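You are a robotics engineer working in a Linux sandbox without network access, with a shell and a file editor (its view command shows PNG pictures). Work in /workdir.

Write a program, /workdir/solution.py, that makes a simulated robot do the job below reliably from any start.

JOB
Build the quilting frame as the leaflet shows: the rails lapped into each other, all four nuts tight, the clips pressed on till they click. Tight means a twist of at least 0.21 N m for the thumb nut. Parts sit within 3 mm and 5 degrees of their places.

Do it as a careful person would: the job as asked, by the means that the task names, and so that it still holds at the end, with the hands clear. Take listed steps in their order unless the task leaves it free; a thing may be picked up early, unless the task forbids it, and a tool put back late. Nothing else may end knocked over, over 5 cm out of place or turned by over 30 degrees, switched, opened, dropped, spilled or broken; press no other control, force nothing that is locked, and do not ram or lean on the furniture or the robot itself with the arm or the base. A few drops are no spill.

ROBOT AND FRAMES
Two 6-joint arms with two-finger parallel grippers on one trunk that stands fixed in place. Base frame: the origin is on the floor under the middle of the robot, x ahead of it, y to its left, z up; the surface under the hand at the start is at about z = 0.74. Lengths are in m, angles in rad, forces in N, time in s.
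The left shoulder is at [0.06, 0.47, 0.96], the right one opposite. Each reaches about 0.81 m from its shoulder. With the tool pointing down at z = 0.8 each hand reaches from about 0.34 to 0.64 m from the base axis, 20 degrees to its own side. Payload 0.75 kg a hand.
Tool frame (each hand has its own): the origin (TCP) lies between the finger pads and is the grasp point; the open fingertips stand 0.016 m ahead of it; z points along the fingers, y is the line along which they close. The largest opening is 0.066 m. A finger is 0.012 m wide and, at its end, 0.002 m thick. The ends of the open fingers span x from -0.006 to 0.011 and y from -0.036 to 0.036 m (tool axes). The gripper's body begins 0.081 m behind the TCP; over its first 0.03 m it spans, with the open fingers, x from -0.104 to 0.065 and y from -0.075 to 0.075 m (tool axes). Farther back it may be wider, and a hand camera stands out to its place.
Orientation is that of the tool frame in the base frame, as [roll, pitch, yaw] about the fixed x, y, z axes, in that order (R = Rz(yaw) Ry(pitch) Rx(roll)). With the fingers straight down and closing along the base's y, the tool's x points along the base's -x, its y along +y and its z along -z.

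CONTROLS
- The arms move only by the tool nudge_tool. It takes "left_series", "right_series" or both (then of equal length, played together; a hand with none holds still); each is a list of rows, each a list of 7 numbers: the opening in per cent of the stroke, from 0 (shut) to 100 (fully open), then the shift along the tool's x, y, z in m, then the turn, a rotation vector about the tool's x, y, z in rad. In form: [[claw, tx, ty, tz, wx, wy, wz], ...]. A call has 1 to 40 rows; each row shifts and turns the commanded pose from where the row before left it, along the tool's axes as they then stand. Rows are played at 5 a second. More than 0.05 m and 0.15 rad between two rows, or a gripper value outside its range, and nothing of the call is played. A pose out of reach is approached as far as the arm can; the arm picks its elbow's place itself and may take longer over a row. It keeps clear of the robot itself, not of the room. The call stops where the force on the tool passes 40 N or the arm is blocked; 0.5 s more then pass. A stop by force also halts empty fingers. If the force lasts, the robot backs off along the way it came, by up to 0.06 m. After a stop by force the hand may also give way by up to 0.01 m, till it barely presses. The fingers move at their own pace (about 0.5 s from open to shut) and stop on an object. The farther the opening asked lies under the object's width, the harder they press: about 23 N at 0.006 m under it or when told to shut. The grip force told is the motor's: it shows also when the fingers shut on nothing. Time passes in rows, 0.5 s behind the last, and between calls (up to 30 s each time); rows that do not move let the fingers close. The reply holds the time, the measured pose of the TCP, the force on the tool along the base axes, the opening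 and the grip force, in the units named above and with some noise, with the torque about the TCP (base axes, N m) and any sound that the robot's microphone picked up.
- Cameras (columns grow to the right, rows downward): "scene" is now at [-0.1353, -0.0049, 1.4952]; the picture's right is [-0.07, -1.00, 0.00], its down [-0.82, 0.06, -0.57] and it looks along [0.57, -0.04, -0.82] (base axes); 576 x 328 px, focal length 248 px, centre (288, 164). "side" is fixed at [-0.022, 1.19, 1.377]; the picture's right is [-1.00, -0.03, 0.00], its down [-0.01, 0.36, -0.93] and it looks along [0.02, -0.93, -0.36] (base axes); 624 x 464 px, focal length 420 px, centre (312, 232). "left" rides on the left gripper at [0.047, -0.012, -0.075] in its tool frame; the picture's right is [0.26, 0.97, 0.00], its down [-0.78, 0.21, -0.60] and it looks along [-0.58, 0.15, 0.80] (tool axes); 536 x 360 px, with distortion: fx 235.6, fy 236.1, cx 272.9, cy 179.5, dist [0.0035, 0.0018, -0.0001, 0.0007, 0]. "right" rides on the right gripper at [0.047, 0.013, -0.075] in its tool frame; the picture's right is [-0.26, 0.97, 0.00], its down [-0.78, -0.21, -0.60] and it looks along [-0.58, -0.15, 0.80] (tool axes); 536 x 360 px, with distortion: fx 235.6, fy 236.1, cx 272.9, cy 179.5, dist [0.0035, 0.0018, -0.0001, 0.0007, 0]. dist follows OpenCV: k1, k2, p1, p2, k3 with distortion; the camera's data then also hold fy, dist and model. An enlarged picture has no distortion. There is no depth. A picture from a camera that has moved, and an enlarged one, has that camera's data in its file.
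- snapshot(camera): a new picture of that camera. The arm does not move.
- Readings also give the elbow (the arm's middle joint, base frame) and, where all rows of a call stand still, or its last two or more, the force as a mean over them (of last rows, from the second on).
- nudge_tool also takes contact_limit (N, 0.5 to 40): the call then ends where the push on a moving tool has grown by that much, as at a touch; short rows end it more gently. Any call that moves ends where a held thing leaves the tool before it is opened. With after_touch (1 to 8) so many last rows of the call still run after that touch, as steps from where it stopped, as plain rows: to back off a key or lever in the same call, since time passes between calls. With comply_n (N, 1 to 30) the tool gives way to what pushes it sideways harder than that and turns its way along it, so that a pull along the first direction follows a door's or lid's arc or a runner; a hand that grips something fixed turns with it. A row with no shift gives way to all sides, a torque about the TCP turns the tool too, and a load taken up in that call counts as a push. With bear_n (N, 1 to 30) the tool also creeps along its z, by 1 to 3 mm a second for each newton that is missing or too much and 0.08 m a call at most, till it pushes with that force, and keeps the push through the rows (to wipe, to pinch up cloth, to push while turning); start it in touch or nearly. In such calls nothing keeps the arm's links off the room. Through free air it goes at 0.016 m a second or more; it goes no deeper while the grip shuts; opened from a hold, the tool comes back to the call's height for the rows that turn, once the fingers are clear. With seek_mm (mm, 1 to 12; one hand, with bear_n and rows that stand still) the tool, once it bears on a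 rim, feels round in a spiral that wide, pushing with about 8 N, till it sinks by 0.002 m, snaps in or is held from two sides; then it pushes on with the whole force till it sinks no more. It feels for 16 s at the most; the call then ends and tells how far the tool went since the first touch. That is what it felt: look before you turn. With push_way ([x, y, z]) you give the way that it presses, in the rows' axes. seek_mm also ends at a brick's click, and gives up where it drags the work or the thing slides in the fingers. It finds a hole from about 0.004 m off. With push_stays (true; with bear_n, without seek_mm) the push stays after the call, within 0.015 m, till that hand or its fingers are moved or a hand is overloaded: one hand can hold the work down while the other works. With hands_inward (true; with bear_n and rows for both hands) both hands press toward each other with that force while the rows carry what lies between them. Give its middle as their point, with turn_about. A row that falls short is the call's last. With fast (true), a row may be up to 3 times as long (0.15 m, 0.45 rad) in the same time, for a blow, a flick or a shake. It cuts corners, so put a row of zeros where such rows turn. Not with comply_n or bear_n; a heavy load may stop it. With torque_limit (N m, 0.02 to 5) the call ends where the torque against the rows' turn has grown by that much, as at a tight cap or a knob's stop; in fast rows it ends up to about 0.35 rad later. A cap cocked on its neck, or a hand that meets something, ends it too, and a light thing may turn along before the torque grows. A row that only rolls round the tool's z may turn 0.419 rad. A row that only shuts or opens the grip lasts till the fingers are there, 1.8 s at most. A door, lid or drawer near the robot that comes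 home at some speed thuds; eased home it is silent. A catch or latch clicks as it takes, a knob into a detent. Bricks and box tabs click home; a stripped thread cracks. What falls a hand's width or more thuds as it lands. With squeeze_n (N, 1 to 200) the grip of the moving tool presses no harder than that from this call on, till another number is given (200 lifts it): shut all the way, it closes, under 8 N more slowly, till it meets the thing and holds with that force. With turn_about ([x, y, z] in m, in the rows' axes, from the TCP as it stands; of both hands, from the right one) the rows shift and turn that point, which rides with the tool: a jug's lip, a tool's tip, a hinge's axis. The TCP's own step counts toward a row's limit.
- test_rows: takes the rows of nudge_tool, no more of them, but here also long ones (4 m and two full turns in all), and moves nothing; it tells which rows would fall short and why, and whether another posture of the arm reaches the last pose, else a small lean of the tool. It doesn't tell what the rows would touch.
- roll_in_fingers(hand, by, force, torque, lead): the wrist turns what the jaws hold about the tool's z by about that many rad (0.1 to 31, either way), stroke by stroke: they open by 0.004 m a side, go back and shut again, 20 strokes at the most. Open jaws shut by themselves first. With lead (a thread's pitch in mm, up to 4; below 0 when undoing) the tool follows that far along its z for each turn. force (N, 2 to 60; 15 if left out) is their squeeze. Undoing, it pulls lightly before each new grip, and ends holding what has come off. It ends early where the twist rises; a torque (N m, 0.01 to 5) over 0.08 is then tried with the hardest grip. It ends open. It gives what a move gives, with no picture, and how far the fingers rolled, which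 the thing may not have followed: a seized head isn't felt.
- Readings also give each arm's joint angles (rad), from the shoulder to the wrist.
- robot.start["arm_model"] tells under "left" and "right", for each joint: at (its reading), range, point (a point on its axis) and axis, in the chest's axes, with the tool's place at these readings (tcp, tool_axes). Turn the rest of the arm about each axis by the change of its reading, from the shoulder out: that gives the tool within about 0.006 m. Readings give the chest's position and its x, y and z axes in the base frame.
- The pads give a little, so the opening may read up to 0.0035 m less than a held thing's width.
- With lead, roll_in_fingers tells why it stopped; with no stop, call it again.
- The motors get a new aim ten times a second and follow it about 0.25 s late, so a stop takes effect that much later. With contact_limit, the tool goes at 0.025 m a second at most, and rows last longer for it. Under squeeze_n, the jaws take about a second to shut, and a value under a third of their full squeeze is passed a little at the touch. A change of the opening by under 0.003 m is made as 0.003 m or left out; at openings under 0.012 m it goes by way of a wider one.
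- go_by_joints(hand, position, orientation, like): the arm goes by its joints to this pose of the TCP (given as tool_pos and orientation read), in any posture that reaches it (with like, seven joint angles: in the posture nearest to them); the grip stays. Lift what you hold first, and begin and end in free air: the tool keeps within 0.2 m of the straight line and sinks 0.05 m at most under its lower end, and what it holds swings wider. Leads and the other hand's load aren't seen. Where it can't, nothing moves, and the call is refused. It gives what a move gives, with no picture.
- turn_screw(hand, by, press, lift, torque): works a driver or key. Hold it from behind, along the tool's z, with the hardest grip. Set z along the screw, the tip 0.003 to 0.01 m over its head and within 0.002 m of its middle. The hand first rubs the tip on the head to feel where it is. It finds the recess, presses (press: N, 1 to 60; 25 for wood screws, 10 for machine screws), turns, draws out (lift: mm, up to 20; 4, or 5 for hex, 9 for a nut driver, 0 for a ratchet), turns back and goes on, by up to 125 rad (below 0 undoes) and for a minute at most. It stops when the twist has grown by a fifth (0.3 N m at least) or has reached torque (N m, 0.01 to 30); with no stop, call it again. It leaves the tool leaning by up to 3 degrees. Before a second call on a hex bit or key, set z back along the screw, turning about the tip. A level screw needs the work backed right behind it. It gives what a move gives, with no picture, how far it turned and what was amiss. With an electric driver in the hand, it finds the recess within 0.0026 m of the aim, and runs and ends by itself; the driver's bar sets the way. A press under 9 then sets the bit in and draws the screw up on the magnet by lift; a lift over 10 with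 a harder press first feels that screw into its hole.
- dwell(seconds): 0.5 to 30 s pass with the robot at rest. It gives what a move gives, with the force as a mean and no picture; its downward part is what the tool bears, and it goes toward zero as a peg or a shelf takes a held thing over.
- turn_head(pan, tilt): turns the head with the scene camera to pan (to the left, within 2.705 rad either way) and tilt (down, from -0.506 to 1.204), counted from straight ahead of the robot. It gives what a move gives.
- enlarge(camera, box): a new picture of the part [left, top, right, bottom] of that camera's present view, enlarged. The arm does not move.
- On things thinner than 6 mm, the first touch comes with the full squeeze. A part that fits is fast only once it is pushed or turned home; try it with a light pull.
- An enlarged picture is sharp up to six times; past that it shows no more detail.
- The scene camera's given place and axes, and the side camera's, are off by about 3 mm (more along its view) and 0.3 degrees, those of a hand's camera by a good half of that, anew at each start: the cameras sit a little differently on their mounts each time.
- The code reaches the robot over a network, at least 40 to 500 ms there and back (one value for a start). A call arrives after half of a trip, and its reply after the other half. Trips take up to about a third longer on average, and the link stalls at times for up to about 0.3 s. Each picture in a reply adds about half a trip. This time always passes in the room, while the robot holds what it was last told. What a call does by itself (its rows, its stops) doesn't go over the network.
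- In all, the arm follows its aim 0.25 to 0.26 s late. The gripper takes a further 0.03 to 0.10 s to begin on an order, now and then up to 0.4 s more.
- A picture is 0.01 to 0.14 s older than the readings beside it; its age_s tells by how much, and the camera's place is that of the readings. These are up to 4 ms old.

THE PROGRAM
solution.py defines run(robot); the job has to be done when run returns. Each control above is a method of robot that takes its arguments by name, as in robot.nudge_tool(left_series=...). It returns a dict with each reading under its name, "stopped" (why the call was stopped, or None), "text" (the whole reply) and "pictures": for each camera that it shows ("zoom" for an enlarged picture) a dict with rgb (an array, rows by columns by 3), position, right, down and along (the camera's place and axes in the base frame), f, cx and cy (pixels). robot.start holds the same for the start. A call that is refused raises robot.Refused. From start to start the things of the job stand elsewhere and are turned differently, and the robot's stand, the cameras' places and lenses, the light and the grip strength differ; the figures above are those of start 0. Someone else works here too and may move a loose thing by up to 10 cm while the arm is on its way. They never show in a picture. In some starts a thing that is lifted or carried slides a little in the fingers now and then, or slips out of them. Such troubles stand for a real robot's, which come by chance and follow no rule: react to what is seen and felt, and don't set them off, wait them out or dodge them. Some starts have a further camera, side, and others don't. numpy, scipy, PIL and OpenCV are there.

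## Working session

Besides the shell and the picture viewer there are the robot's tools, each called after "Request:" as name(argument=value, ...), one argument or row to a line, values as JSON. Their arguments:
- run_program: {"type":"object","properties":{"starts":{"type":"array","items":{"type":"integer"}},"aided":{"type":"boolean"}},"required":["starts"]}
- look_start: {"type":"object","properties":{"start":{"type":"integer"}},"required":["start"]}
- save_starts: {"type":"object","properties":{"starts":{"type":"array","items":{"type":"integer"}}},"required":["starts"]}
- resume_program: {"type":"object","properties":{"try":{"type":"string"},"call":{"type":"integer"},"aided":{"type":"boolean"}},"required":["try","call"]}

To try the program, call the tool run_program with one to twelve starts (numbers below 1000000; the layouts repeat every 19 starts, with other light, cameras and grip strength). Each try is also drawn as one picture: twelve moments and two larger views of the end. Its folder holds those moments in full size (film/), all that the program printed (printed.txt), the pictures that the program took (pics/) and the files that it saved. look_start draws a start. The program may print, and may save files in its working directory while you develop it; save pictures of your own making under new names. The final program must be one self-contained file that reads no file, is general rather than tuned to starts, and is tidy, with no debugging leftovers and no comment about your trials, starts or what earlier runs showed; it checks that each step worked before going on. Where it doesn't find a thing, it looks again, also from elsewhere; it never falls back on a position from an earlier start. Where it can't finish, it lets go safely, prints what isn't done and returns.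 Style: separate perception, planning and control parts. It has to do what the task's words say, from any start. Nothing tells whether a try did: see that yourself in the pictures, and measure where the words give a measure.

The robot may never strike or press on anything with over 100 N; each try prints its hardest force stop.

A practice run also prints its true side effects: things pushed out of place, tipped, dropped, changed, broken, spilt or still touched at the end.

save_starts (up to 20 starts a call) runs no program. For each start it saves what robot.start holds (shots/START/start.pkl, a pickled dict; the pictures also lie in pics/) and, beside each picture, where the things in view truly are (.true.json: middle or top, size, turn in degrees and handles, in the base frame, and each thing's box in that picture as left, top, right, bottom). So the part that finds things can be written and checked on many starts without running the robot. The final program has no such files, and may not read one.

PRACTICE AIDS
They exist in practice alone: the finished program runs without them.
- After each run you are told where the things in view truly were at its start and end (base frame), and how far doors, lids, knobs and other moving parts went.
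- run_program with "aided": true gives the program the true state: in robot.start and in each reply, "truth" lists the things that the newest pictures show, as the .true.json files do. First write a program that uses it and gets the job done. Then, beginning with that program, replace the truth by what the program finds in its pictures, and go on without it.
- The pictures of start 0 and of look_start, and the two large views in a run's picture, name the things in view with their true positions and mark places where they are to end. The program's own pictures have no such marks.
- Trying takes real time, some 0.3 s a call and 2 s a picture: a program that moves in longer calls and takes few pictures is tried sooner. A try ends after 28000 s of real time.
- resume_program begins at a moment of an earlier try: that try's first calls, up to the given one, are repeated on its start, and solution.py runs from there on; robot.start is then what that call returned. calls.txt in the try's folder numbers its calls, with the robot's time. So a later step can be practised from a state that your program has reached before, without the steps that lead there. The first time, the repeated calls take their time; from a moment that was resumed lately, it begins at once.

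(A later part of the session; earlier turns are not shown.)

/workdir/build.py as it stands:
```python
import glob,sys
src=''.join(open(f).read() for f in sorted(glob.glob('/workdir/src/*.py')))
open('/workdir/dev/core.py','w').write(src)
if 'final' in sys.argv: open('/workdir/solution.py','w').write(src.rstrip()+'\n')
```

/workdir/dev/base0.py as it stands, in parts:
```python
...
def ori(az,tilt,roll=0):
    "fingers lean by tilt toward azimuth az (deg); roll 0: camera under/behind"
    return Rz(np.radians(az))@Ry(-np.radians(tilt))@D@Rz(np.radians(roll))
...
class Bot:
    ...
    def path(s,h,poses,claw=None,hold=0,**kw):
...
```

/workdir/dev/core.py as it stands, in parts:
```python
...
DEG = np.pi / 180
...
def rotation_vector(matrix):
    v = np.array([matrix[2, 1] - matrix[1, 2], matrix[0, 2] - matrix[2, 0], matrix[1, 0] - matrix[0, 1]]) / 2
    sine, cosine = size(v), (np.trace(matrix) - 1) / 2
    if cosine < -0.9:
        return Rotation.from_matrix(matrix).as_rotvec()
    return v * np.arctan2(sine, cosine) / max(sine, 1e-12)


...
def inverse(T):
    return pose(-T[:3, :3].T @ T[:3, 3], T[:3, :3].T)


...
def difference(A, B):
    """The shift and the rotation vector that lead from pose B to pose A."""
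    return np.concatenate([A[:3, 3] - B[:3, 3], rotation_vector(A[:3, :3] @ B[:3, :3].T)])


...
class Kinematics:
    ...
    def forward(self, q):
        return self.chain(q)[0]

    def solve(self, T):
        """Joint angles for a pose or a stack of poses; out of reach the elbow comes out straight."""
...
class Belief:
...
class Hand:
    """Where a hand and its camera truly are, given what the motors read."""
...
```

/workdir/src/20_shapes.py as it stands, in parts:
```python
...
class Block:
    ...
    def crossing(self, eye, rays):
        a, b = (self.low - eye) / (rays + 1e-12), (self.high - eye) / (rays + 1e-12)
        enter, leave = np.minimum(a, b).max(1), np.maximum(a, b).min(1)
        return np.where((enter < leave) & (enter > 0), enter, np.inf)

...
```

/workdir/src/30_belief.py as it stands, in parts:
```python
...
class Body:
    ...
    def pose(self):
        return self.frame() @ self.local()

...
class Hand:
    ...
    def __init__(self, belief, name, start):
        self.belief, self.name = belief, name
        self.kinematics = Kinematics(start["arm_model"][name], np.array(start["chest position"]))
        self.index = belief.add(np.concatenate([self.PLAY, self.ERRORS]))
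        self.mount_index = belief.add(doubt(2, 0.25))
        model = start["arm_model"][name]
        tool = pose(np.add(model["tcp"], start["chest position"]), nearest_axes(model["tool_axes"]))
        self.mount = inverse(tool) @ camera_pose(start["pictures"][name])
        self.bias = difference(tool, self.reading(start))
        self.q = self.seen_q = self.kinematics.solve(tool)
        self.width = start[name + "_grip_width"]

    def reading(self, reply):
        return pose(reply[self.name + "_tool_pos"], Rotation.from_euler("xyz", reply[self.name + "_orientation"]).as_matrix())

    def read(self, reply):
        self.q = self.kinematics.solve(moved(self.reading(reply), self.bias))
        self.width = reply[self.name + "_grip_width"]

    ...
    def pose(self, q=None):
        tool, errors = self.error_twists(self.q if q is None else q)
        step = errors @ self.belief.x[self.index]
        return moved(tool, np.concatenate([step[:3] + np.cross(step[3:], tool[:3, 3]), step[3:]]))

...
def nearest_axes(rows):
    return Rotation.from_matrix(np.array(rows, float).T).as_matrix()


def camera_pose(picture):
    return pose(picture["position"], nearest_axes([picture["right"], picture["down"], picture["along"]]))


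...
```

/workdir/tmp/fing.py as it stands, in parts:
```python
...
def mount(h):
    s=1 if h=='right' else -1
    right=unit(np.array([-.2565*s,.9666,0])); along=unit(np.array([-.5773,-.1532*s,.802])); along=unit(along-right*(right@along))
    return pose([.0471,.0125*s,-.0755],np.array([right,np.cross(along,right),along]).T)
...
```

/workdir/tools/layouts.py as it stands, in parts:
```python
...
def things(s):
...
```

```bash
cd /workdir && cat dev/dbg.py dev/base0.py tmp/t1.py tools/layouts.py tools/mont.py
```

```text
"""development hooks: overlays of every fit"""
import os
os.environ.setdefault('OPENBLAS_NUM_THREADS','1')
import core, cv2, numpy as np
np.set_printoptions(precision=2,suppress=True,linewidth=200)
LAST={}
_settle=core.Edges.settle
def settle(self,*a):
    r=_settle(self,*a); LAST['edges']=self; return r
core.Edges.settle=settle
def overlay(view,sc=1.5,gamma=.75):
    im=cv2.resize((255*(view.rgb/255)**gamma).astype(np.uint8),None,fx=sc,fy=sc,interpolation=cv2.INTER_CUBIC)
    m=cv2.resize(view.free().astype(np.uint8),None,fx=sc,fy=sc); cs,_=cv2.findContours(1-m,cv2.RETR_LIST,cv2.CHAIN_APPROX_SIMPLE); cv2.drawContours(im,cs,-1,(0,128,255),1)
    e=LAST.get('edges')
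    if e is not None and e.outline.view is view:
        for p,a in zip(view.project(e.outline.placed()[0]),e.agree): cv2.circle(im,tuple((((p+.5)*sc-.5)*4).round().astype(int)),5,(0,255,0) if a else (255,0,0),-1,cv2.LINE_AA,2)
    return im
def sheet(ims,cols,path):
    ims=list(ims); h=max(i.shape[0] for i in ims); w=max(i.shape[1] for i in ims)
    M=np.zeros((h*((len(ims)+cols-1)//cols),w*cols,3),np.uint8)
    for k,i in enumerate(ims): M[k//cols*h:k//cols*h+i.shape[0],k%cols*w:k%cols*w+i.shape[1]]=i
    cv2.imwrite(path,M[...,::-1])
KINDS={'frame base':core.BASE,'long rail':core.LONG_RAIL,'short rail':core.SHORT_RAIL,'turned leg':core.LEG,'washer':core.WASHER,'thumb nut':core.NUT,'quilt clip':core.CLIP}
def true_pose(t): return core.pose([*t['centre'][:2],t['centre'][2]-KINDS[t['name']].height/2],core.rotation(core.Z*t['yaw']*core.DEG))
import numpy as np, pickle, time
from scipy.spatial.transform import Rotation as Rot
np.set_printoptions(precision=4,suppress=True,linewidth=200)
J6=[0,1,3,4,5,6]
def rv2m(v): return Rot.from_rotvec(v).as_matrix()
def m2rv(R): return Rot.from_matrix(R).as_rotvec()
def Rz(a): return rv2m([0,0,a])
def Ry(a): return rv2m([0,a,0])
def Rx(a): return rv2m([a,0,0])
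D=np.diag([-1.,1,-1])
def ori(az,tilt,roll=0):
    "fingers lean by tilt toward azimuth az (deg); roll 0: camera under/behind"
    return Rz(np.radians(az))@Ry(-np.radians(tilt))@D@Rz(np.radians(roll))
class Kin:
    def __init__(s,start,h):
        m=start['arm_model'][h]; c=np.array([0,0,.96])
        s.at=np.array(m['at'])[J6]; s.rng=np.array(m['range'])[J6]
        s.pt=np.array(m['point'])[J6]+c; a=np.array(m['axis'])[J6]; s.ax=a/np.linalg.norm(a,axis=1)[:,None]
        s.p=np.array(m['tcp'])+c; s.R=Rot.from_matrix(np.array(m['tool_axes']).T).as_matrix()
    def fk(s,q,jac=False):
        R=np.eye(3);t=np.zeros(3);A=[];P=[]
        for i in range(6):
            A.append(R@s.ax[i]);P.append(R@s.pt[i]+t)
            r=rv2m(s.ax[i]*(q[i]-s.at[i])); t=t+R@(s.pt[i]-r@s.pt[i]); R=R@r
        p=R@s.p+t
        if jac:
            A=np.array(A);P=np.array(P)
            return p,R@s.R,np.vstack([np.cross(A,p-P).T,A.T])
        return p,R@s.R
    def ik(s,p,R,q):
        q=np.array(q,float)
        for _ in range(50):
            p1,R1,J=s.fk(q,True); e=np.r_[p-p1,m2rv(R@R1.T)]
            if np.abs(e).max()<1e-6: break
            dq=np.linalg.solve(J.T@J+1e-6*np.eye(6),J.T@e); q+=dq*min(1,.3/np.abs(dq).max())
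        return q
class Bot:
    def __init__(s,robot,cmd=None):
        s.r=robot; s.last=robot.start; st=robot.start
        s.cmd=cmd or {h:s.pose(h) for h in('left','right')}
        if 'arm_model' not in st: st=pickle.load(open('/workdir/shots/0/start.pkl','rb'))
        s.kin={h:Kin(st,h) for h in s.cmd}; s.claw={h:100 for h in s.cmd}; s.log=[]; s.verbose=True
    def pose(s,h): return np.array(s.last[h+'_tool_pos']),Rot.from_euler('xyz',s.last[h+'_orientation']).as_matrix()
    def q(s,h): return np.array(s.last[h+'_joint angles'])[J6]
    def path(s,h,poses,claw=None,hold=0,**kw):
        if claw is not None: s.claw[h]=claw
        p0,R0=s.cmd[h]; rows=[]
        for p,R in poses:
            rows.append([s.claw[h],*(R0.T@(p-p0)),*m2rv(R0.T@R)]);p0,R0=p,R
        rows+=[[s.claw[h],0,0,0,0,0,0]]*hold
        for k in range(0,len(rows),40):
            r=s.r.nudge_tool(**{h+'_series':[[float(x) for x in row] for row in rows[k:k+40]]},**kw)
            if r['stopped']: break
        s.last=r; s.cmd[h]=(p0,R0)
        s.report(h)
        if r['stopped']: s.cmd[h]=s.pose(h)
        return r
    def report(s,h):
        r=s.last; p,R=s.pose(h); p0,R0=s.cmd[h]
        s.log.append(dict(h=h,cmd=s.cmd[h],**{k:v for k,v in r.items() if k!='pictures'}))
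        extra=[l for l in r['text'].split('\n') if not l.startswith(('time_s','left_','right_','chest','head pan','left joints','right joints'))]
        if s.verbose: print(h[0],'t=%.1f'%r['time_s'],p,'err',np.round((p-p0)*1000,1),np.round(np.degrees(m2rv(R@R0.T)),1),'F',r[h+'_force'],r[h+'_torque'],'w',r[h+'_grip_width'],r[h+'_gripper_force'],r['stopped'] or '',extra or '')
    def go(s,h,p,R=None,step=.04,**kw):
        p0,R0=s.cmd[h]; p=np.array(p,float); R=R0 if R is None else R
        rv=m2rv(R0.T@R)
        n=int(max(1,np.ceil(np.linalg.norm(p-p0)/step),np.ceil(np.linalg.norm(rv)/.14)))
        return s.path(h,[(p0+(p-p0)*k/n,R0@rv2m(rv*k/n)) for k in range(1,n+1)],**kw)
    def rel(s,h,d,**kw): return s.go(h,s.cmd[h][0]+np.array(d),**kw)
    def snap(s,cam):
        r=s.r.snapshot(camera=cam); pic=r['pictures'][cam]; s.log.append(dict(pic=pic,cam=cam,truth=r.get('truth'))); s.truth=r.get('truth'); return pic
    def zoom(s,cam,box):
        r=s.r.enlarge(camera=cam,box=[float(x) for x in box]); pic=r['pictures']['zoom']; s.log.append(dict(pic=pic,cam=cam,zoom=box,truth=r.get('truth'))); s.truth=r.get('truth'); return pic
    def zoomat(s,cam,pic,P,z=6):
        u,v=proj(pic,P); h,w=pic['rgb'].shape[:2]
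        return s.zoom(cam,[u-w/2/z,v-h/2/z,u+w/2/z,v+h/2/z])
    def save(s): pickle.dump(dict(log=s.log,cmd=s.cmd,start={k:v for k,v in s.r.start.items() if k!='pictures'}),open('log.pkl','wb'))
def proj(pic,P):
    d=np.array(P)-pic['position']; z=d@pic['along']
    return np.array([pic['cx']+pic['f']*(d@pic['right'])/z,pic['cy']+pic.get('fy',pic['f'])*(d@pic['down'])/z]).T
def settle(b,h,p,R=None,tol=.0006,n=6,**kw):
    v=b.verbose; b.verbose=False
    for k in range(n):
        pm,Rm=b.pose(h); e=np.array(p)-pm
        if np.linalg.norm(e[:2])<tol and abs(e[2])<.0015 and k: break
        b.go(h,b.cmd[h][0]+e,None if R is None or k>1 else R@Rm.T@b.cmd[h][1],**kw)
    b.verbose=v; print('settled',k,np.round((b.pose(h)[0]-p)*1000,1))
def near(b,name,p):
    l=[t for t in b.truth if t['name']==name]
    if not l: return None
    t=min(l,key=lambda t:np.linalg.norm(np.array(t['centre'])-p)); print('   ',name,t['centre'],t['yaw'],t['tilt'],t['foot_top_z']); return t
import sys,pickle,time; sys.path.insert(0,'/workdir/dev')
from dbg import *
from core import *
for run,s in[('006_start0',0),('006_start19',19)]:
    D=pickle.load(open(f'runs/{run}/log.pkl','rb')); L=D['log']; st=pickle.load(open(f'shots/{s}/start.pkl','rb'))
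    things=list({(t['name'],tuple(t['centre'])):t for e in L for t in e.get('truth') or []}.values())
    B=Belief(); h=Hand(B,'right',st); print(h.mount[:3,3]*1000,h.bias*1000,h.q,st['right_joint angles'],Hand(Belief(),'left',st).q,st['left_joint angles'])
    bodies=[]
    for t in things:
        b=Body(B,KINDS[t['name']]); T=true_pose(t); T[2,3]=t['foot_top_z'][0]; b.put(T,doubt([1,1,.2],[0,0,.7])); bodies.append(b)
    ims=[]
    for e in [e for e in L if 'pic' in e][:16]:
        t0=time.time(); h.read_picture(e['pic']); v=View(e['pic'],h); T0=h.pose()
        r=fit_view(B,v,bodies,fingers=True); d=difference(h.pose(),T0)
        print('%.2fs'%(time.time()-t0),d[:3]*1000,d[3:]/DEG,' '.join('%s%d'%(b.kind.name[:2],min(9,x*10)) for b,x in r.items())); ims.append(overlay(v))
    print(B.x[h.index[6:12]]*1000,B.x[h.mount_index]*1000)
sheet([ims[0],ims[5]],2,'tmp/a.png')
import pickle, json, glob, numpy as np
def things(s):
    th={}
    for f in glob.glob(f'/workdir/shots/{s%19}/pics/*.true.json'):
        for t in json.load(open(f))['things']:
            th[(t['name'],tuple(t['centre']))]=t
    names={}
    for (n,c),t in th.items(): names.setdefault(n,[]).append(t)
    return names
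import sys
from PIL import Image, ImageDraw
# usage: mont.py out cols scale files...
out=sys.argv[1]; cols=int(sys.argv[2]); sc=float(sys.argv[3]); fs=sys.argv[4:]
ims=[Image.open(f).convert('RGB') for f in fs]
ims=[i.resize((int(i.width*sc),int(i.height*sc)),Image.LANCZOS) for i in ims]
w=max(i.width for i in ims); h=max(i.height for i in ims)
rows=(len(ims)+cols-1)//cols
M=Image.new('RGB',(w*cols,h*rows))
d=ImageDraw.Draw(M)
for k,i in enumerate(ims):
    M.paste(i,((k%cols)*w,(k//cols)*h))
    p=fs[k].split('/')
    d.text(((k%cols)*w+2,(k//cols)*h+2),(p[-3]+'/' if len(p)>2 else '')+p[-1],fill=(255,255,0))
M.save(out)
```

View /workdir/start0/pics/000_scene.png

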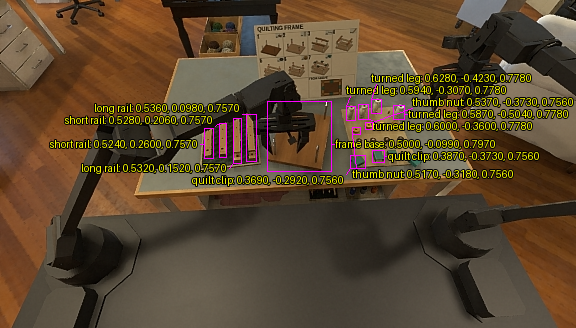

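```bash
cd /workdir && python3 tools/mont.py tmp/a.png 4 0.8 $(for i in $(seq 0 15); do ls shots/$i/pics/*scene.png; done) && ls runs runs/010* && python3 - <<'E'
import sys; sys.path.insert(0,'tools')
from layouts import *
for n,l in things(0).items():
    for t in l: print(t)
E
```

```text
runs:
002_start0
003_start0
004_start0
005_start0
006_start0
006_start19
007_start0
007_start19
008_start0
009_start0
009_start19
009_start38
010_start0

runs/010_start0:
calls.txt
film
film.png
log.pkl
pics
printed.txt
solution.py
{'name': 'frame base', 'centre': [0.5, -0.099, 0.797], 'size': [0.27, 0.2, 0.114], 'yaw': -17.0, 'tilt': 0, 'foot_top_z': [0.74, 0.854], 'box': [127, 88, 286, 320]}
{'name': 'long rail', 'centre': [0.536, 0.098, 0.757], 'size': [0.268, 0.024, 0.018], 'yaw': 4.0, 'tilt': 0, 'foot_top_z': [0.748, 0.766], 'box': [273, 177, 330, 293]}
{'name': 'long rail', 'centre': [0.532, 0.152, 0.757], 'size': [0.268, 0.024, 0.018], 'yaw': 4.0, 'tilt': 0, 'foot_top_z': [0.748, 0.766], 'box': [299, 188, 351, 295]}
{'name': 'short rail', 'centre': [0.528, 0.206, 0.757], 'size': [0.198, 0.024, 0.018], 'yaw': 4.0, 'tilt': 0, 'foot_top_z': [0.748, 0.766], 'box': [329, 235, 359, 288]}
{'name': 'short rail', 'centre': [0.524, 0.26, 0.757], 'size': [0.198, 0.024, 0.018], 'yaw': 4.0, 'tilt': 0, 'foot_top_z': [0.748, 0.766], 'box': [353, 220, 411, 291]}
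{'name': 'turned leg', 'centre': [0.594, -0.307, 0.778], 'size': [0.024, 0.024, 0.06], 'yaw': 92.0, 'tilt': 0, 'foot_top_z': [0.748, 0.808], 'box': [0, 214, 50, 255]}
{'name': 'turned leg', 'centre': [0.6, -0.36, 0.778], 'size': [0.024, 0.024, 0.06], 'yaw': 92.0, 'tilt': 0, 'foot_top_z': [0.748, 0.808], 'box': [0, 210, 14, 231]}
{'name': 'turned leg', 'centre': [0.628, -0.423, 0.778], 'size': [0.024, 0.024, 0.06], 'yaw': 119.0, 'tilt': 0, 'foot_top_z': [0.748, 0.808]}
{'name': 'turned leg', 'centre': [0.587, -0.504, 0.778], 'size': [0.024, 0.024, 0.06], 'yaw': 117.0, 'tilt': 0, 'foot_top_z': [0.748, 0.808]}
{'name': 'washer', 'centre': [0.462, -0.373, 0.757], 'size': [0.024, 0.024, 0.005], 'yaw': -90.0, 'tilt': 0, 'foot_top_z': [0.755, 0.76]}
{'name': 'washer', 'centre': [0.462, -0.427, 0.757], 'size': [0.024, 0.024, 0.005], 'yaw': -90.0, 'tilt': 0, 'foot_top_z': [0.755, 0.76]}
{'name': 'washer', 'centre': [0.462, -0.481, 0.757], 'size': [0.024, 0.024, 0.005], 'yaw': -90.0, 'tilt': 0, 'foot_top_z': [0.755, 0.76]}
{'name': 'thumb nut', 'centre': [0.517, -0.318, 0.756], 'size': [0.028, 0.028, 0.016], 'yaw': -76.0, 'tilt': 0, 'foot_top_z': [0.748, 0.764]}
{'name': 'thumb nut', 'centre': [0.537, -0.373, 0.756], 'size': [0.028, 0.028, 0.016], 'yaw': -90.0, 'tilt': 0, 'foot_top_z': [0.748, 0.764]}
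{'name': 'quilt clip', 'centre': [0.369, -0.292, 0.756], 'size': [0.04, 0.031, 0.017], 'yaw': 112.0, 'tilt': 0, 'foot_top_z': [0.748, 0.765], 'box': [0, 58, 40, 94]}
{'name': 'quilt clip', 'centre': [0.387, -0.373, 0.756], 'size': [0.04, 0.031, 0.017], 'yaw': 0.0, 'tilt': 0, 'foot_top_z': [0.748, 0.765]}
```

View /workdir/tmp/a.png

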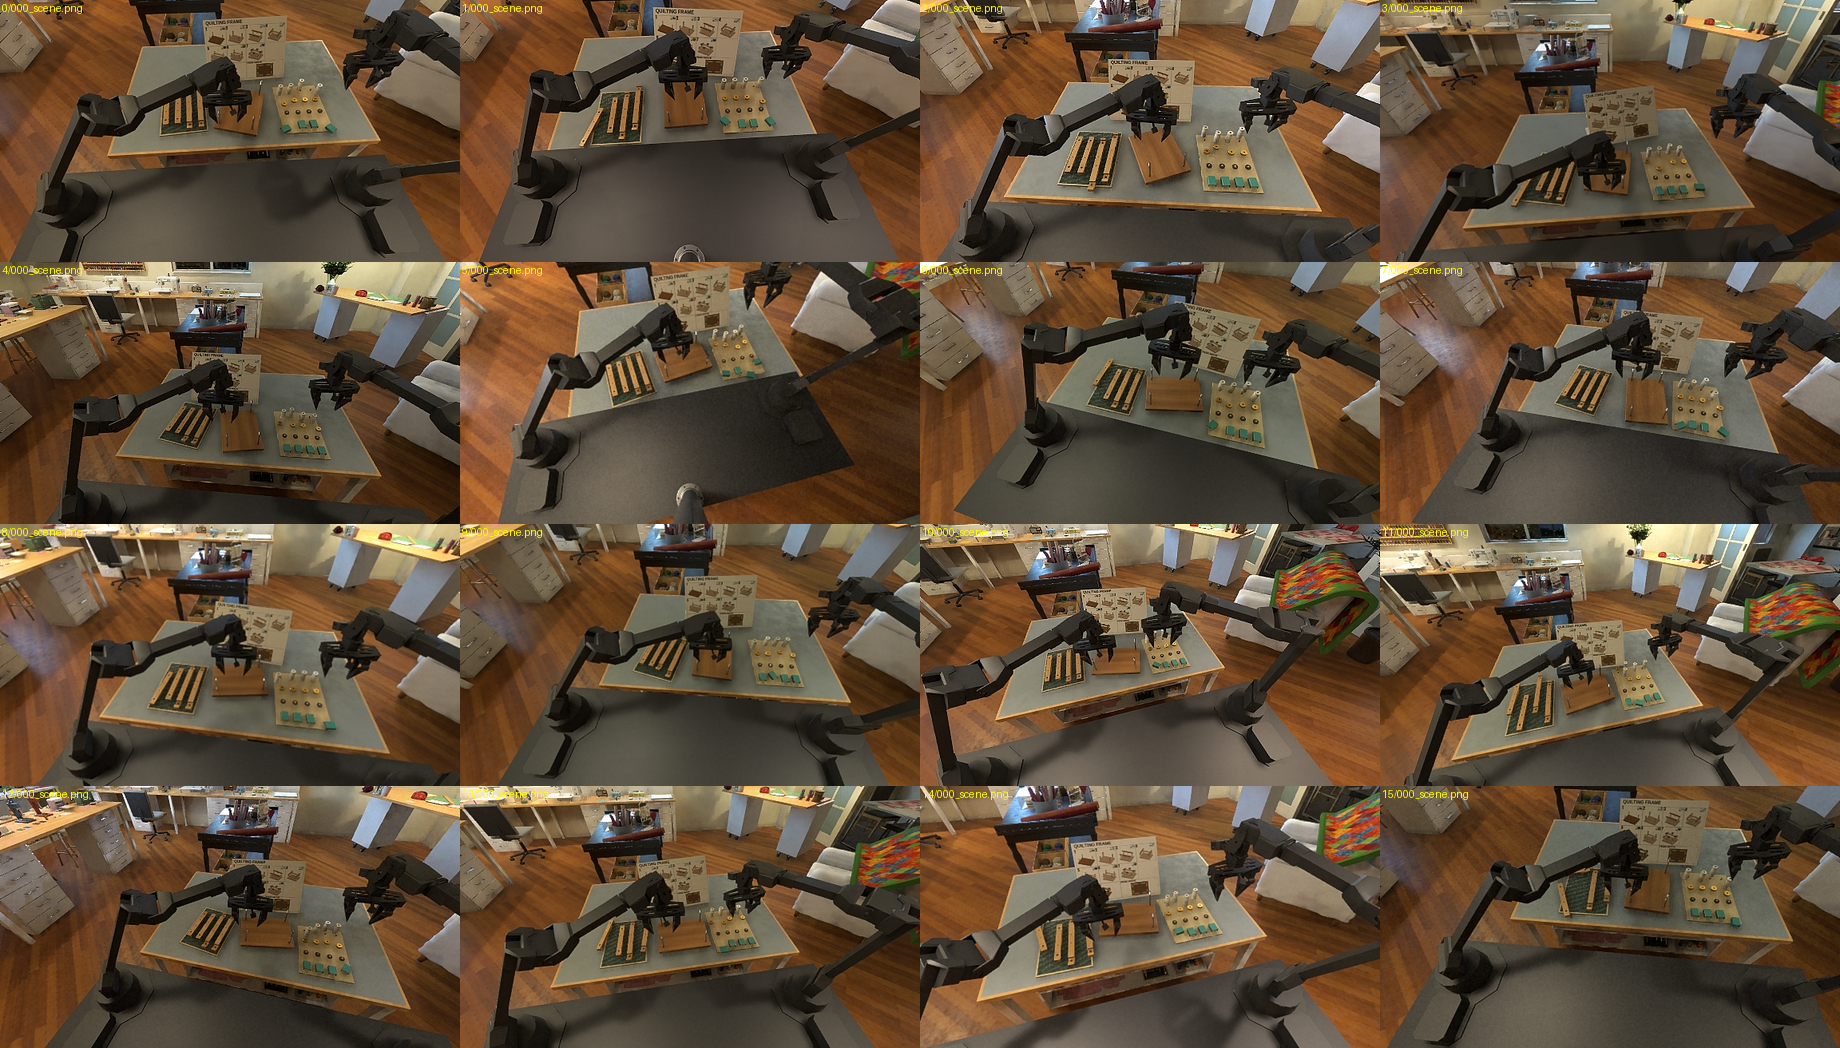

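```bash
cd /workdir && cat > tmp/m.py <<'E'
import sys,pickle; sys.path.insert(0,'/workdir/dev')
from dbg import *
from core import *
for s in range(20):
    st=pickle.load(open(f'shots/{s}/start.pkl','rb')); out=[]
    for n in('left','right'):
        h=Hand(Belief(),n,st); out+= [h.mount[:3,3]*1000,rotation_vector(h.mount[:3,:3])/DEG, h.kinematics.shoulder*1000]
    print(s,*out)
print({k:v for k,v in st['pictures']['right'].items() if k!='rgb'})
print(st['arm_model']['right'])
print(st['text'])
E
python3 tmp/m.py
```

```text
0 [ 46.5  -12.24 -76.84] [-31.19 -24.08  72.4 ] [ 59.9 469.9 959.9] [ 46.24  12.64 -76.25] [-25.79 -33.46 100.75] [  59.9 -470.1  959.9]
1 [ 46.8  -12.78 -76.79] [-31.26 -24.    72.56] [ 60.1 469.8 959.8] [ 46.79  11.78 -76.43] [-25.77 -33.35 100.92] [  60.1 -470.2  959.8]
2 [ 46.94 -12.68 -76.33] [-31.22 -23.91  72.47] [ 60.2 470.  960.1] [ 46.9   11.69 -75.83] [-25.77 -33.31 100.85] [  60.2 -470.   960.1]
3 [ 47.53 -12.27 -76.55] [-31.11 -24.04  72.46] [ 60.  470.1 960. ] [ 47.9   13.16 -76.16] [-25.63 -33.44 100.82] [  60.  -469.9  960. ]
4 [ 47.66 -12.63 -76.72] [-31.16 -24.05  72.44] [ 59.9 470.1 960. ] [ 48.18  12.57 -76.41] [-25.68 -33.45 100.81] [  59.9 -469.9  960. ]
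5 [ 47.04 -12.04 -76.59] [-31.22 -24.    72.44] [ 59.9 469.9 960. ] [ 47.18  13.44 -76.1 ] [-25.73 -33.39 100.8 ] [  59.9 -470.1  960. ]
6 [ 47.59 -12.55 -76.2 ] [-31.14 -24.01  72.48] [ 59.9 469.8 960.1] [ 47.99  12.53 -76.04] [-25.66 -33.39 100.84] [  59.9 -470.2  960.1]
7 [ 47.08 -13.37 -76.57] [-31.14 -24.06  72.47] [ 60.  470.1 960.1] [ 47.43  11.32 -76.11] [-25.71 -33.44 100.82] [  60.  -469.9  960.1]
8 [ 47.59 -13.16 -76.79] [-31.18 -23.92  72.41] [ 60.1 470.2 960. ] [ 48.13  11.36 -76.21] [-25.69 -33.3  100.78] [  60.1 -469.8  960. ]
9 [ 47.45 -11.94 -76.41] [-31.1  -24.06  72.47] [ 60.1 470.  960. ] [ 46.72  13.4  -76.2 ] [-25.64 -33.46 100.8 ] [  60.1 -470.   960. ]
10 [ 47.24 -13.14 -76.66] [-31.18 -23.97  72.43] [ 60.1 470.  959.9] [ 47.8   11.62 -76.13] [-25.69 -33.36 100.8 ] [  60.1 -470.   959.9]
11 [ 47.32 -11.99 -76.69] [-31.08 -24.11  72.51] [ 59.9 470.2 960. ] [ 46.89  13.55 -76.51] [-25.65 -33.54 100.84] [  59.9 -469.8  960. ]
12 [ 47.03 -11.81 -76.46] [-31.24 -23.93  72.48] [ 60.  469.8 959.9] [ 46.81  13.48 -76.51] [-25.74 -33.3  100.82] [  60.  -470.2  959.9]
13 [ 47.46 -12.86 -76.69] [-31.26 -24.07  72.56] [ 59.9 469.8 960. ] [ 48.22  11.96 -76.38] [-25.8  -33.44 100.91] [  59.9 -470.2  960. ]
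14 [ 46.72 -12.92 -76.6 ] [-31.07 -24.03  72.48] [ 59.9 469.8 960.1] [ 46.79  11.9  -76.18] [-25.63 -33.41 100.82] [  59.9 -470.2  960.1]
15 [ 46.26 -12.1  -76.87] [-31.21 -23.97  72.46] [ 59.9 470.  960. ] [ 45.77  12.45 -76.49] [-25.72 -33.36 100.84] [  59.9 -470.   960. ]
16 [ 47.55 -12.87 -76.34] [-31.15 -24.03  72.39] [ 60.1 470.1 960.1] [ 48.19  12.27 -75.79] [-25.68 -33.41 100.75] [  60.1 -469.9  960.1]
17 [ 47.4  -13.29 -76.97] [-31.11 -24.    72.49] [ 60. 470. 960.] [ 48.16  11.28 -76.53] [-25.63 -33.4  100.85] [  60. -470.  960.]
18 [ 48.04 -12.9  -76.86] [-31.09 -23.93  72.46] [ 60.1 470.  959.9] [ 48.49  12.07 -76.4 ] [-25.62 -33.31 100.79] [  60.1 -470.   959.9]
19 [ 47.8  -12.19 -76.73] [-31.22 -24.04  72.48] [ 60.  469.8 959.9] [ 48.53  13.21 -76.55] [-25.77 -33.4  100.85] [  60.  -470.2  959.9]
{'position': array([ 0.31, -0.38,  1.16]), 'right': array([ 0.26,  0.97, -0.01]), 'down': array([ 0.78, -0.2 ,  0.59]), 'along': array([ 0.57, -0.15, -0.81]), 'f': 235.6, 'cx': 272.9, 'cy': 179.5, 'fy': 236.1, 'dist': array([ 0.,  0., -0.,  0.,  0.]), 'model': 'radial', 'age_s': 0.016}
{'at': [0.27088, -0.17331, 0.0, 1.69646, 0.00052, 1.63188, 0.26913], 'range': [[-3.05433, 3.05433], [-1.81514, 1.22173], [0.0, 0.0], [0.03491, 3.10669], [-3.05433, 3.05433], [-1.8326, 2.19911], [-3.05433, 3.05433]], 'point': [[0.06, -0.47, -0.048], [0.06, -0.47, 0.0], [0.06, -0.47, 0.0], [0.0667, -0.4681, 0.3058], [0.2592, -0.4147, 0.3153], [0.3554, -0.3879, 0.3201], [0.3541, -0.3883, 0.2153]], 'axis': [[0.0, 0.0, 1.0], [-0.2676, 0.9635, 0.0], [0.0, 0.0, 0.0], [-0.2676, 0.9635, 0.0], [0.9624, 0.2673, 0.0476], [-0.2677, 0.9635, 0.0005], [-0.0131, -0.0031, -0.9999]], 'slides': [False, False, False, False, False, False, False], 'tcp': [0.3529, -0.3886, 0.1203], 'tool_axes': [[-0.9999, -0.0011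, 0.0123], [-0.0011, 1.0, -0.0031], [-0.0123, -0.0031, -0.9999]]}
time_s: 0.0
left_tool_pos: [0.2857, -0.0291, 0.9559]
left_orientation: [3.126, -0.007, 3.135]
left_force: [-0.6, -0.4, -0.7]
left_torque: [0.03, 0.01, -0.02]
left_grip_width: 0.066
left_gripper_force: 0.1
left_joint angles: [1.145, 0.771, 0.0, 0.726, 0.002, 1.662, 1.138]
left_elbow: [0.164, 0.2411, 1.134]
right_tool_pos: [0.3528, -0.3887, 1.0803]
right_orientation: [-3.138, -0.012, 3.142]
right_force: [-0.2, -0.8, -0.3]
right_torque: [0.01, -0.03, -0.02]
right_grip_width: 0.066
right_gripper_force: 0.1
right_joint angles: [0.271, -0.173, 0.0, 1.696, 0.0, 1.632, 0.269]
right_elbow: [0.0668, -0.468, 1.2662]
chest position: [0.0, -0.0002, 0.9599]
chest axes: [[1.0, -0.0004, 0.0], [0.0004, 1.0, 0.0], [0.0, 0.0, 1.0]]
head pan, tilt: [-0.328, 0.911]
```

```bash
cd /workdir && python3 - <<'E'
import re
p='src/30_belief.py'; s=open(p).read()
old=s[s.index('        model = start["arm_model"][name]\n        tool = pose('):s.index('        self.width = start[name + "_grip_width"]')]
new='''        side = 1 if name == "left" else -1
        right, along = np.array([0.2565 * side, 0.9666, 0]), np.array([-0.5773, 0.1532 * side, 0.802])
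        self.mount = pose((0.0471, -0.0125 * side, -0.0755), nearest_axes([right, np.cross(along, right), along]))
        tool = camera_pose(start["pictures"][name]) @ inverse(self.mount)
        self.bias = difference(tool, self.reading(start))
        self.q = self.seen_q = self.kinematics.solve(tool)
'''
s=s.replace(old,new); open(p,'w').write(s)
p='src/20_shapes.py'; s=open(p).read()
s=s.replace("a, b = (self.low - eye) / (rays + 1e-12), (self.high - eye) / (rays + 1e-12)","a, b = [(corner - eye) / (rays + 1e-12) for corner in (self.low + self.bevel / 3, self.high - self.bevel / 3)]")
open(p,'w').write(s)
E
python3 build.py && cat > solution.py <<'E'
import sys,pickle; sys.path.insert(0,'/workdir/dev')
from dbg import *
from core import *
from base0 import ori
def run(robot):
    B=Belief(); H={n:Hand(B,n,robot.start) for n in('left','right')}
    cmd={n:H[n].q.copy() for n in H}; log=[]
    def go(t,n=None,hold=0,tag=''):
        n=n or int(max(np.abs(t[k]-cmd[k]).max() for k in t)/.045+1); rows={}
        for k in t:
            Ts=[H[k].kinematics.forward(cmd[k]+(t[k]-cmd[k])*i/n) for i in range(n+1)]
            rows[k+'_series']=[[100,*map(float,difference(inverse(a)@b,pose()))] for a,b in zip(Ts,Ts[1:])]+[[100,0,0,0,0,0,0]]*hold; cmd[k]=t[k].copy()
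        r=robot.nudge_tool(**rows)
        if r['stopped']: print(r['stopped'])
        for k in H: H[k].read(r); log.append(dict(h=k,tag=tag,n=n,cmd=cmd[k].copy(),q=H[k].q.copy(),t=r['time_s'],F=r[k+'_force'],M=r[k+'_torque'],j=r[k+'_joint angles']))
    rng=np.random.default_rng(0)
    for pi,(reach,tilt) in enumerate([(.45,0),(.57,0),(.68,40)]):
        q0={}
        for k,s in(('left',1),('right',-1)):
            az=-s*20; K=H[k].kinematics; p=K.shoulder+reach*np.array([np.cos(az*DEG),np.sin(az*DEG),0]); p[2]=.92
            q0[k]=K.solve(pose(p,ori(az,tilt)))
        go(q0,tag='go')
        q={k:q0[k].copy() for k in q0}
        for sg in(1,-1):
            q={k:q[k]+sg*np.array([.012,.04,-.025,.012,.012,.012]) for k in q}; go(q,3,tag='pre%d'%pi)
            for i in range(14): q={k:q[k]+sg*.001*np.array([1,1,-1,1,1,1]) for k in q}; go(q,1,tag='fine%d'%pi)
        for i in range(40):
            sc=rng.choice([.3,1,2]); go({k:q0[k]+sc*rng.uniform(-1,1,6)*[.008,.025,.015,.01,.01,.01] for k in q},int(rng.choice([1,4])),tag='rnd%d'%pi)
    pickle.dump(log,open('log.pkl','wb'))
E
```

```text
(no output)
```

Request:
run_program(
  starts=[3,4],
  aided=true,
)

```text
start 3: the program crashed; ended at 209 s after 191 calls; force stops 0; side effects: none; picture: runs/011_start3/film.png
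truly, at the start (base frame, m): frame base middle [0.535, -0.056, 0.797], turned -13.0 degrees; long rail middle [0.505, 0.149, 0.757], turned -11.0 degrees; short rail middle [0.526, 0.255, 0.757], turned -11.0 degrees; long rail middle [0.515, 0.202, 0.757], turned -11.0 degrees; short rail middle [0.459, 0.339, 0.757], turned 167.0 degrees; turned leg middle [0.612, -0.269, 0.778], turned -90.0 degrees; washer middle [0.462, -0.269, 0.757], turned -90.0 degrees; turned leg middle [0.612, -0.323, 0.778], turned -90.0 degrees; washer middle [0.462, -0.323, 0.757], turned -90.0 degrees; turned leg middle [0.631, -0.384, 0.778], turned -63.0 degrees; washer middle [0.462, -0.377, 0.757], turned -90.0 degrees; turned leg middle [0.612, -0.431, 0.778], turned -90.0 degrees; washer middle [0.462, -0.431, 0.757], turned -90.0 degrees; thumb nut middle [0.568, -0.252, 0.756], turned -67.0 degrees; quilt clip middle [0.387, -0.269, 0.756], turned 0.0 degrees; thumb nut middle [0.516, -0.301, 0.756], turned -32.0 degrees
truly, at the end (base frame, m): frame base middle [0.535, -0.056, 0.797], turned -13.0 degrees; long rail middle [0.505, 0.149, 0.757], turned -11.0 degrees; short rail middle [0.526, 0.255, 0.757], turned -11.0 degrees; long rail middle [0.515, 0.202, 0.757], turned -11.0 degrees; short rail middle [0.459, 0.339, 0.757], turned 167.0 degrees; turned leg middle [0.612, -0.269, 0.778], turned -90.0 degrees; turned leg middle [0.612, -0.323, 0.778], turned -90.0 degrees; turned leg middle [0.631, -0.384, 0.778], turned -63.0 degrees; turned leg middle [0.612, -0.431, 0.778], turned -90.0 degrees; thumb nut middle [0.568, -0.252, 0.756], turned -67.0 degrees; quilt clip middle [0.387, -0.269, 0.756], turned 0.0 degrees; thumb nut middle [0.516, -0.301, 0.756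], turned -32.0 degrees; quilt clip middle [0.387, -0.323, 0.756], turned 0.0 degrees; thumb nut middle [0.552, -0.384, 0.756], turned -173.0 degrees; quilt clip middle [0.387, -0.377, 0.756], turned 0.0 degrees; thumb nut middle [0.551, -0.44, 0.756], turned -64.0 degrees
Traceback (most recent call last):
  File "solution.py", line 28, in run
    sc=rng.choice([.3,1,2]); go({k:q0[k]+sc*rng.uniform(-1,1,6)*[.008,.025,.015,.01,.01,.01] for k in q},int(rng.choice([1,4])),tag='rnd%d'%pi)
                             ~~^^^^^^^^^^^^^^^^^^^^^^^^^^^^^^^^^^^^^^^^^^^^^^^^^^^^^^^^^^^^^^^^^^^^^^^^^^^^^^^^^^^^^^^^^^^^^^^^^^^^^^^^^^^^^^^^
  File "solution.py", line 13, in go
    r=robot.nudge_tool(**rows)
Refused: row 1 steps farther than a row can; nothing moved

start 4: the program crashed; ended at 259 s after 191 calls; force stops 0; side effects: none; picture: runs/011_start4/film.png
truly, at the start (base frame, m): frame base middle [0.543, 0.01, 0.797], turned -171.0 degrees; long rail middle [0.555, 0.206, 0.757], turned -12.0 degrees; short rail middle [0.578, 0.312, 0.757], turned -12.0 degrees; long rail middle [0.566, 0.259, 0.757], turned -12.0 degrees; short rail middle [0.589, 0.365, 0.757], turned -12.0 degrees; turned leg middle [0.648, -0.227, 0.778], turned 30.0 degrees; washer middle [0.512, -0.219, 0.757], turned -90.0 degrees; turned leg middle [0.662, -0.273, 0.778], turned -90.0 degrees; washer middle [0.512, -0.273, 0.757], turned -90.0 degrees; turned leg middle [0.632, -0.328, 0.778], turned -44.0 degrees; washer middle [0.512, -0.327, 0.757], turned -90.0 degrees; turned leg middle [0.625, -0.385, 0.778], turned 98.0 degrees; washer middle [0.512, -0.381, 0.757], turned -90.0 degrees; thumb nut middle [0.594, -0.205, 0.756], turned -163.0 degrees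; quilt clip middle [0.437, -0.219, 0.756], turned 0.0 degrees; thumb nut middle [0.587, -0.273, 0.756], turned -90.0 degrees
truly, at the end (base frame, m): frame base middle [0.543, 0.01, 0.797], turned -171.0 degrees; long rail middle [0.555, 0.206, 0.757], turned -12.0 degrees; short rail middle [0.578, 0.312, 0.757], turned -12.0 degrees; long rail middle [0.566, 0.259, 0.757], turned -12.0 degrees; short rail middle [0.589, 0.365, 0.757], turned -12.0 degrees; turned leg middle [0.648, -0.227, 0.778], turned 30.0 degrees; turned leg middle [0.662, -0.273, 0.778], turned -90.0 degrees; turned leg middle [0.632, -0.328, 0.778], turned -44.0 degrees; turned leg middle [0.625, -0.385, 0.778], turned 98.0 degrees; thumb nut middle [0.594, -0.205, 0.756], turned -163.0 degrees; quilt clip middle [0.437, -0.219, 0.756], turned 0.0 degrees; thumb nut middle [0.587, -0.273, 0.756], turned -90.0 degrees; quilt clip middle [0.437, -0.273, 0.756], turned 0.0 degrees; thumb nut middle [0.587, -0.327, 0.756], turned -90.0 degrees; quilt clip middle [0.437, -0.327, 0.756], turned 0.0 degrees; thumb nut middle [0.57, -0.402, 0.756], turned 78.0 degrees
Traceback (most recent call last):
  File "solution.py", line 28, in run
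    sc=rng.choice([.3,1,2]); go({k:q0[k]+sc*rng.uniform(-1,1,6)*[.008,.025,.015,.01,.01,.01] for k in q},int(rng.choice([1,4])),tag='rnd%d'%pi)
                             ~~^^^^^^^^^^^^^^^^^^^^^^^^^^^^^^^^^^^^^^^^^^^^^^^^^^^^^^^^^^^^^^^^^^^^^^^^^^^^^^^^^^^^^^^^^^^^^^^^^^^^^^^^^^^^^^^^
  File "solution.py", line 13, in go
    r=robot.nudge_tool(**rows)
Refused: row 1 steps farther than a row can; nothing moved
```

```bash
cd /workdir && sed -i 's/n=n or int(max(np.abs(t\[k\]-cmd\[k\]).max() for k in t)\/.045+1)/n=max(n or 1,int(max(np.abs(t[k]-cmd[k]).max() for k in t)\/.04+1))/' solution.py && grep -n "n=max" solution.py
```

```text
9:        n=max(n or 1,int(max(np.abs(t[k]-cmd[k]).max() for k in t)/.04+1)); rows={}
```

Request:
run_program(
  starts=[3,4],
  aided=true,
)

```text
start 3: the program ran to its end; ended at 244 s after 213 calls; force stops 0; side effects: none; picture: runs/012_start3/film.png
truly, at the start (base frame, m): frame base middle [0.535, -0.056, 0.797], turned -13.0 degrees; long rail middle [0.505, 0.149, 0.757], turned -11.0 degrees; short rail middle [0.526, 0.255, 0.757], turned -11.0 degrees; long rail middle [0.515, 0.202, 0.757], turned -11.0 degrees; short rail middle [0.459, 0.339, 0.757], turned 167.0 degrees; turned leg middle [0.612, -0.269, 0.778], turned -90.0 degrees; washer middle [0.462, -0.269, 0.757], turned -90.0 degrees; turned leg middle [0.612, -0.323, 0.778], turned -90.0 degrees; washer middle [0.462, -0.323, 0.757], turned -90.0 degrees; turned leg middle [0.631, -0.384, 0.778], turned -63.0 degrees; washer middle [0.462, -0.377, 0.757], turned -90.0 degrees; turned leg middle [0.612, -0.431, 0.778], turned -90.0 degrees; washer middle [0.462, -0.431, 0.757], turned -90.0 degrees; thumb nut middle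 [0.568, -0.252, 0.756], turned -67.0 degrees; quilt clip middle [0.387, -0.269, 0.756], turned 0.0 degrees; thumb nut middle [0.516, -0.301, 0.756], turned -32.0 degrees
truly, at the end (base frame, m): frame base middle [0.535, -0.056, 0.797], turned -13.0 degrees; long rail middle [0.505, 0.149, 0.757], turned -11.0 degrees; short rail middle [0.526, 0.255, 0.757], turned -11.0 degrees; long rail middle [0.515, 0.202, 0.757], turned -11.0 degrees; short rail middle [0.459, 0.339, 0.757], turned 167.0 degrees; turned leg middle [0.612, -0.269, 0.778], turned -90.0 degrees; turned leg middle [0.612, -0.323, 0.778], turned -90.0 degrees; turned leg middle [0.631, -0.384, 0.778], turned -63.0 degrees; turned leg middle [0.612, -0.431, 0.778], turned -90.0 degrees; thumb nut middle [0.568, -0.252, 0.756], turned -67.0 degrees; quilt clip middle [0.387, -0.269, 0.756], turned 0.0 degrees; thumb nut middle [0.516, -0.301, 0.756], turned -32.0 degrees; quilt clip middle [0.387, -0.323, 0.756], turned 0.0 degrees; thumb nut middle [0.552, -0.384, 0.756], turned -173.0 degrees; quilt clip middle [0.387, -0.377, 0.756], turned 0.0 degrees; thumb nut middle [0.551, -0.44, 0.756], turned -64.0 degrees

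start 4: the program ran to its end; ended at 300 s after 213 calls; force stops 0; side effects: none; picture: runs/012_start4/film.png
truly, at the start (base frame, m): frame base middle [0.543, 0.01, 0.797], turned -171.0 degrees; long rail middle [0.555, 0.206, 0.757], turned -12.0 degrees; short rail middle [0.578, 0.312, 0.757], turned -12.0 degrees; long rail middle [0.566, 0.259, 0.757], turned -12.0 degrees; short rail middle [0.589, 0.365, 0.757], turned -12.0 degrees; turned leg middle [0.648, -0.227, 0.778], turned 30.0 degrees; washer middle [0.512, -0.219, 0.757], turned -90.0 degrees; turned leg middle [0.662, -0.273, 0.778], turned -90.0 degrees; washer middle [0.512, -0.273, 0.757], turned -90.0 degrees; turned leg middle [0.632, -0.328, 0.778], turned -44.0 degrees; washer middle [0.512, -0.327, 0.757], turned -90.0 degrees; turned leg middle [0.625, -0.385, 0.778], turned 98.0 degrees; washer middle [0.512, -0.381, 0.757], turned -90.0 degrees; thumb nut middle [0.594, -0.205, 0.756], turned -163.0 degrees; quilt clip middle [0.437, -0.219, 0.756], turned 0.0 degrees; thumb nut middle [0.587, -0.273, 0.756], turned -90.0 degrees
truly, at the end (base frame, m): frame base middle [0.543, 0.01, 0.797], turned -171.0 degrees; long rail middle [0.555, 0.206, 0.757], turned -12.0 degrees; short rail middle [0.578, 0.312, 0.757], turned -12.0 degrees; long rail middle [0.566, 0.259, 0.757], turned -12.0 degrees; short rail middle [0.589, 0.365, 0.757], turned -12.0 degrees; turned leg middle [0.648, -0.227, 0.778], turned 30.0 degrees; turned leg middle [0.662, -0.273, 0.778], turned -90.0 degrees; turned leg middle [0.632, -0.328, 0.778], turned -44.0 degrees; turned leg middle [0.625, -0.385, 0.778], turned 98.0 degrees; thumb nut middle [0.594, -0.205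, 0.756], turned -163.0 degrees; quilt clip middle [0.437, -0.219, 0.756], turned 0.0 degrees; thumb nut middle [0.587, -0.273, 0.756], turned -90.0 degrees; quilt clip middle [0.437, -0.273, 0.756], turned 0.0 degrees; thumb nut middle [0.587, -0.327, 0.756], turned -90.0 degrees; quilt clip middle [0.437, -0.327, 0.756], turned 0.0 degrees; thumb nut middle [0.57, -0.402, 0.756], turned 78.0 degrees
```

```bash
cd /workdir && cat > tmp/j.py <<'E'
import pickle,numpy as np,cv2
np.set_printoptions(precision=1,suppress=True,linewidth=200)
W,Hh=300,200
M=np.full((Hh*6,W*6,3),255,np.uint8)
for r,(run,h,pi) in enumerate([(3,'right',0),(3,'right',1),(3,'right',2),(3,'left',1),(4,'right',1),(4,'left',2)]):
    L=[e for e in pickle.load(open(f'runs/012_start{run}/log.pkl','rb')) if e['h']==h and e['tag'][-1]==str(pi)]
    c=np.array([e['cmd'] for e in L])*1e3;q=np.array([e['q'] for e in L])*1e3
    for j in range(6):
        e=(q-c)[:,j]; dq=np.diff(q[:,j]); o=np.array([j*W+W/2,r*Hh+Hh/2]); sc=4 if j==1 else 7 if j==2 else 12; mid=round(np.mean([e.min(),e.max()]))
        for y in range(-40,60,5):
            yy=int(o[1]-(y-mid)*sc)
            if abs(yy-o[1])<Hh/2-5: cv2.line(M,(j*W+20,yy),(j*W+W-5,yy),(210,210,210)); cv2.putText(M,str(y),(j*W,yy+4),0,.35,(0,0,0))
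        for k in range(len(dq)):
            col=(0,160,0) if L[k+1]['tag'][0]=='f' else (0,0,255) if L[k+1]['n']==1 else (255,0,0)
            cv2.circle(M,(int(o[0]+np.clip(dq[k]*6,-130,140)),int(o[1]-(e[k+1]-mid)*sc)),2,col,-1)
cv2.imwrite('tmp/a.png',M)
E
python3 tmp/j.py
```

```text
(no output)
```

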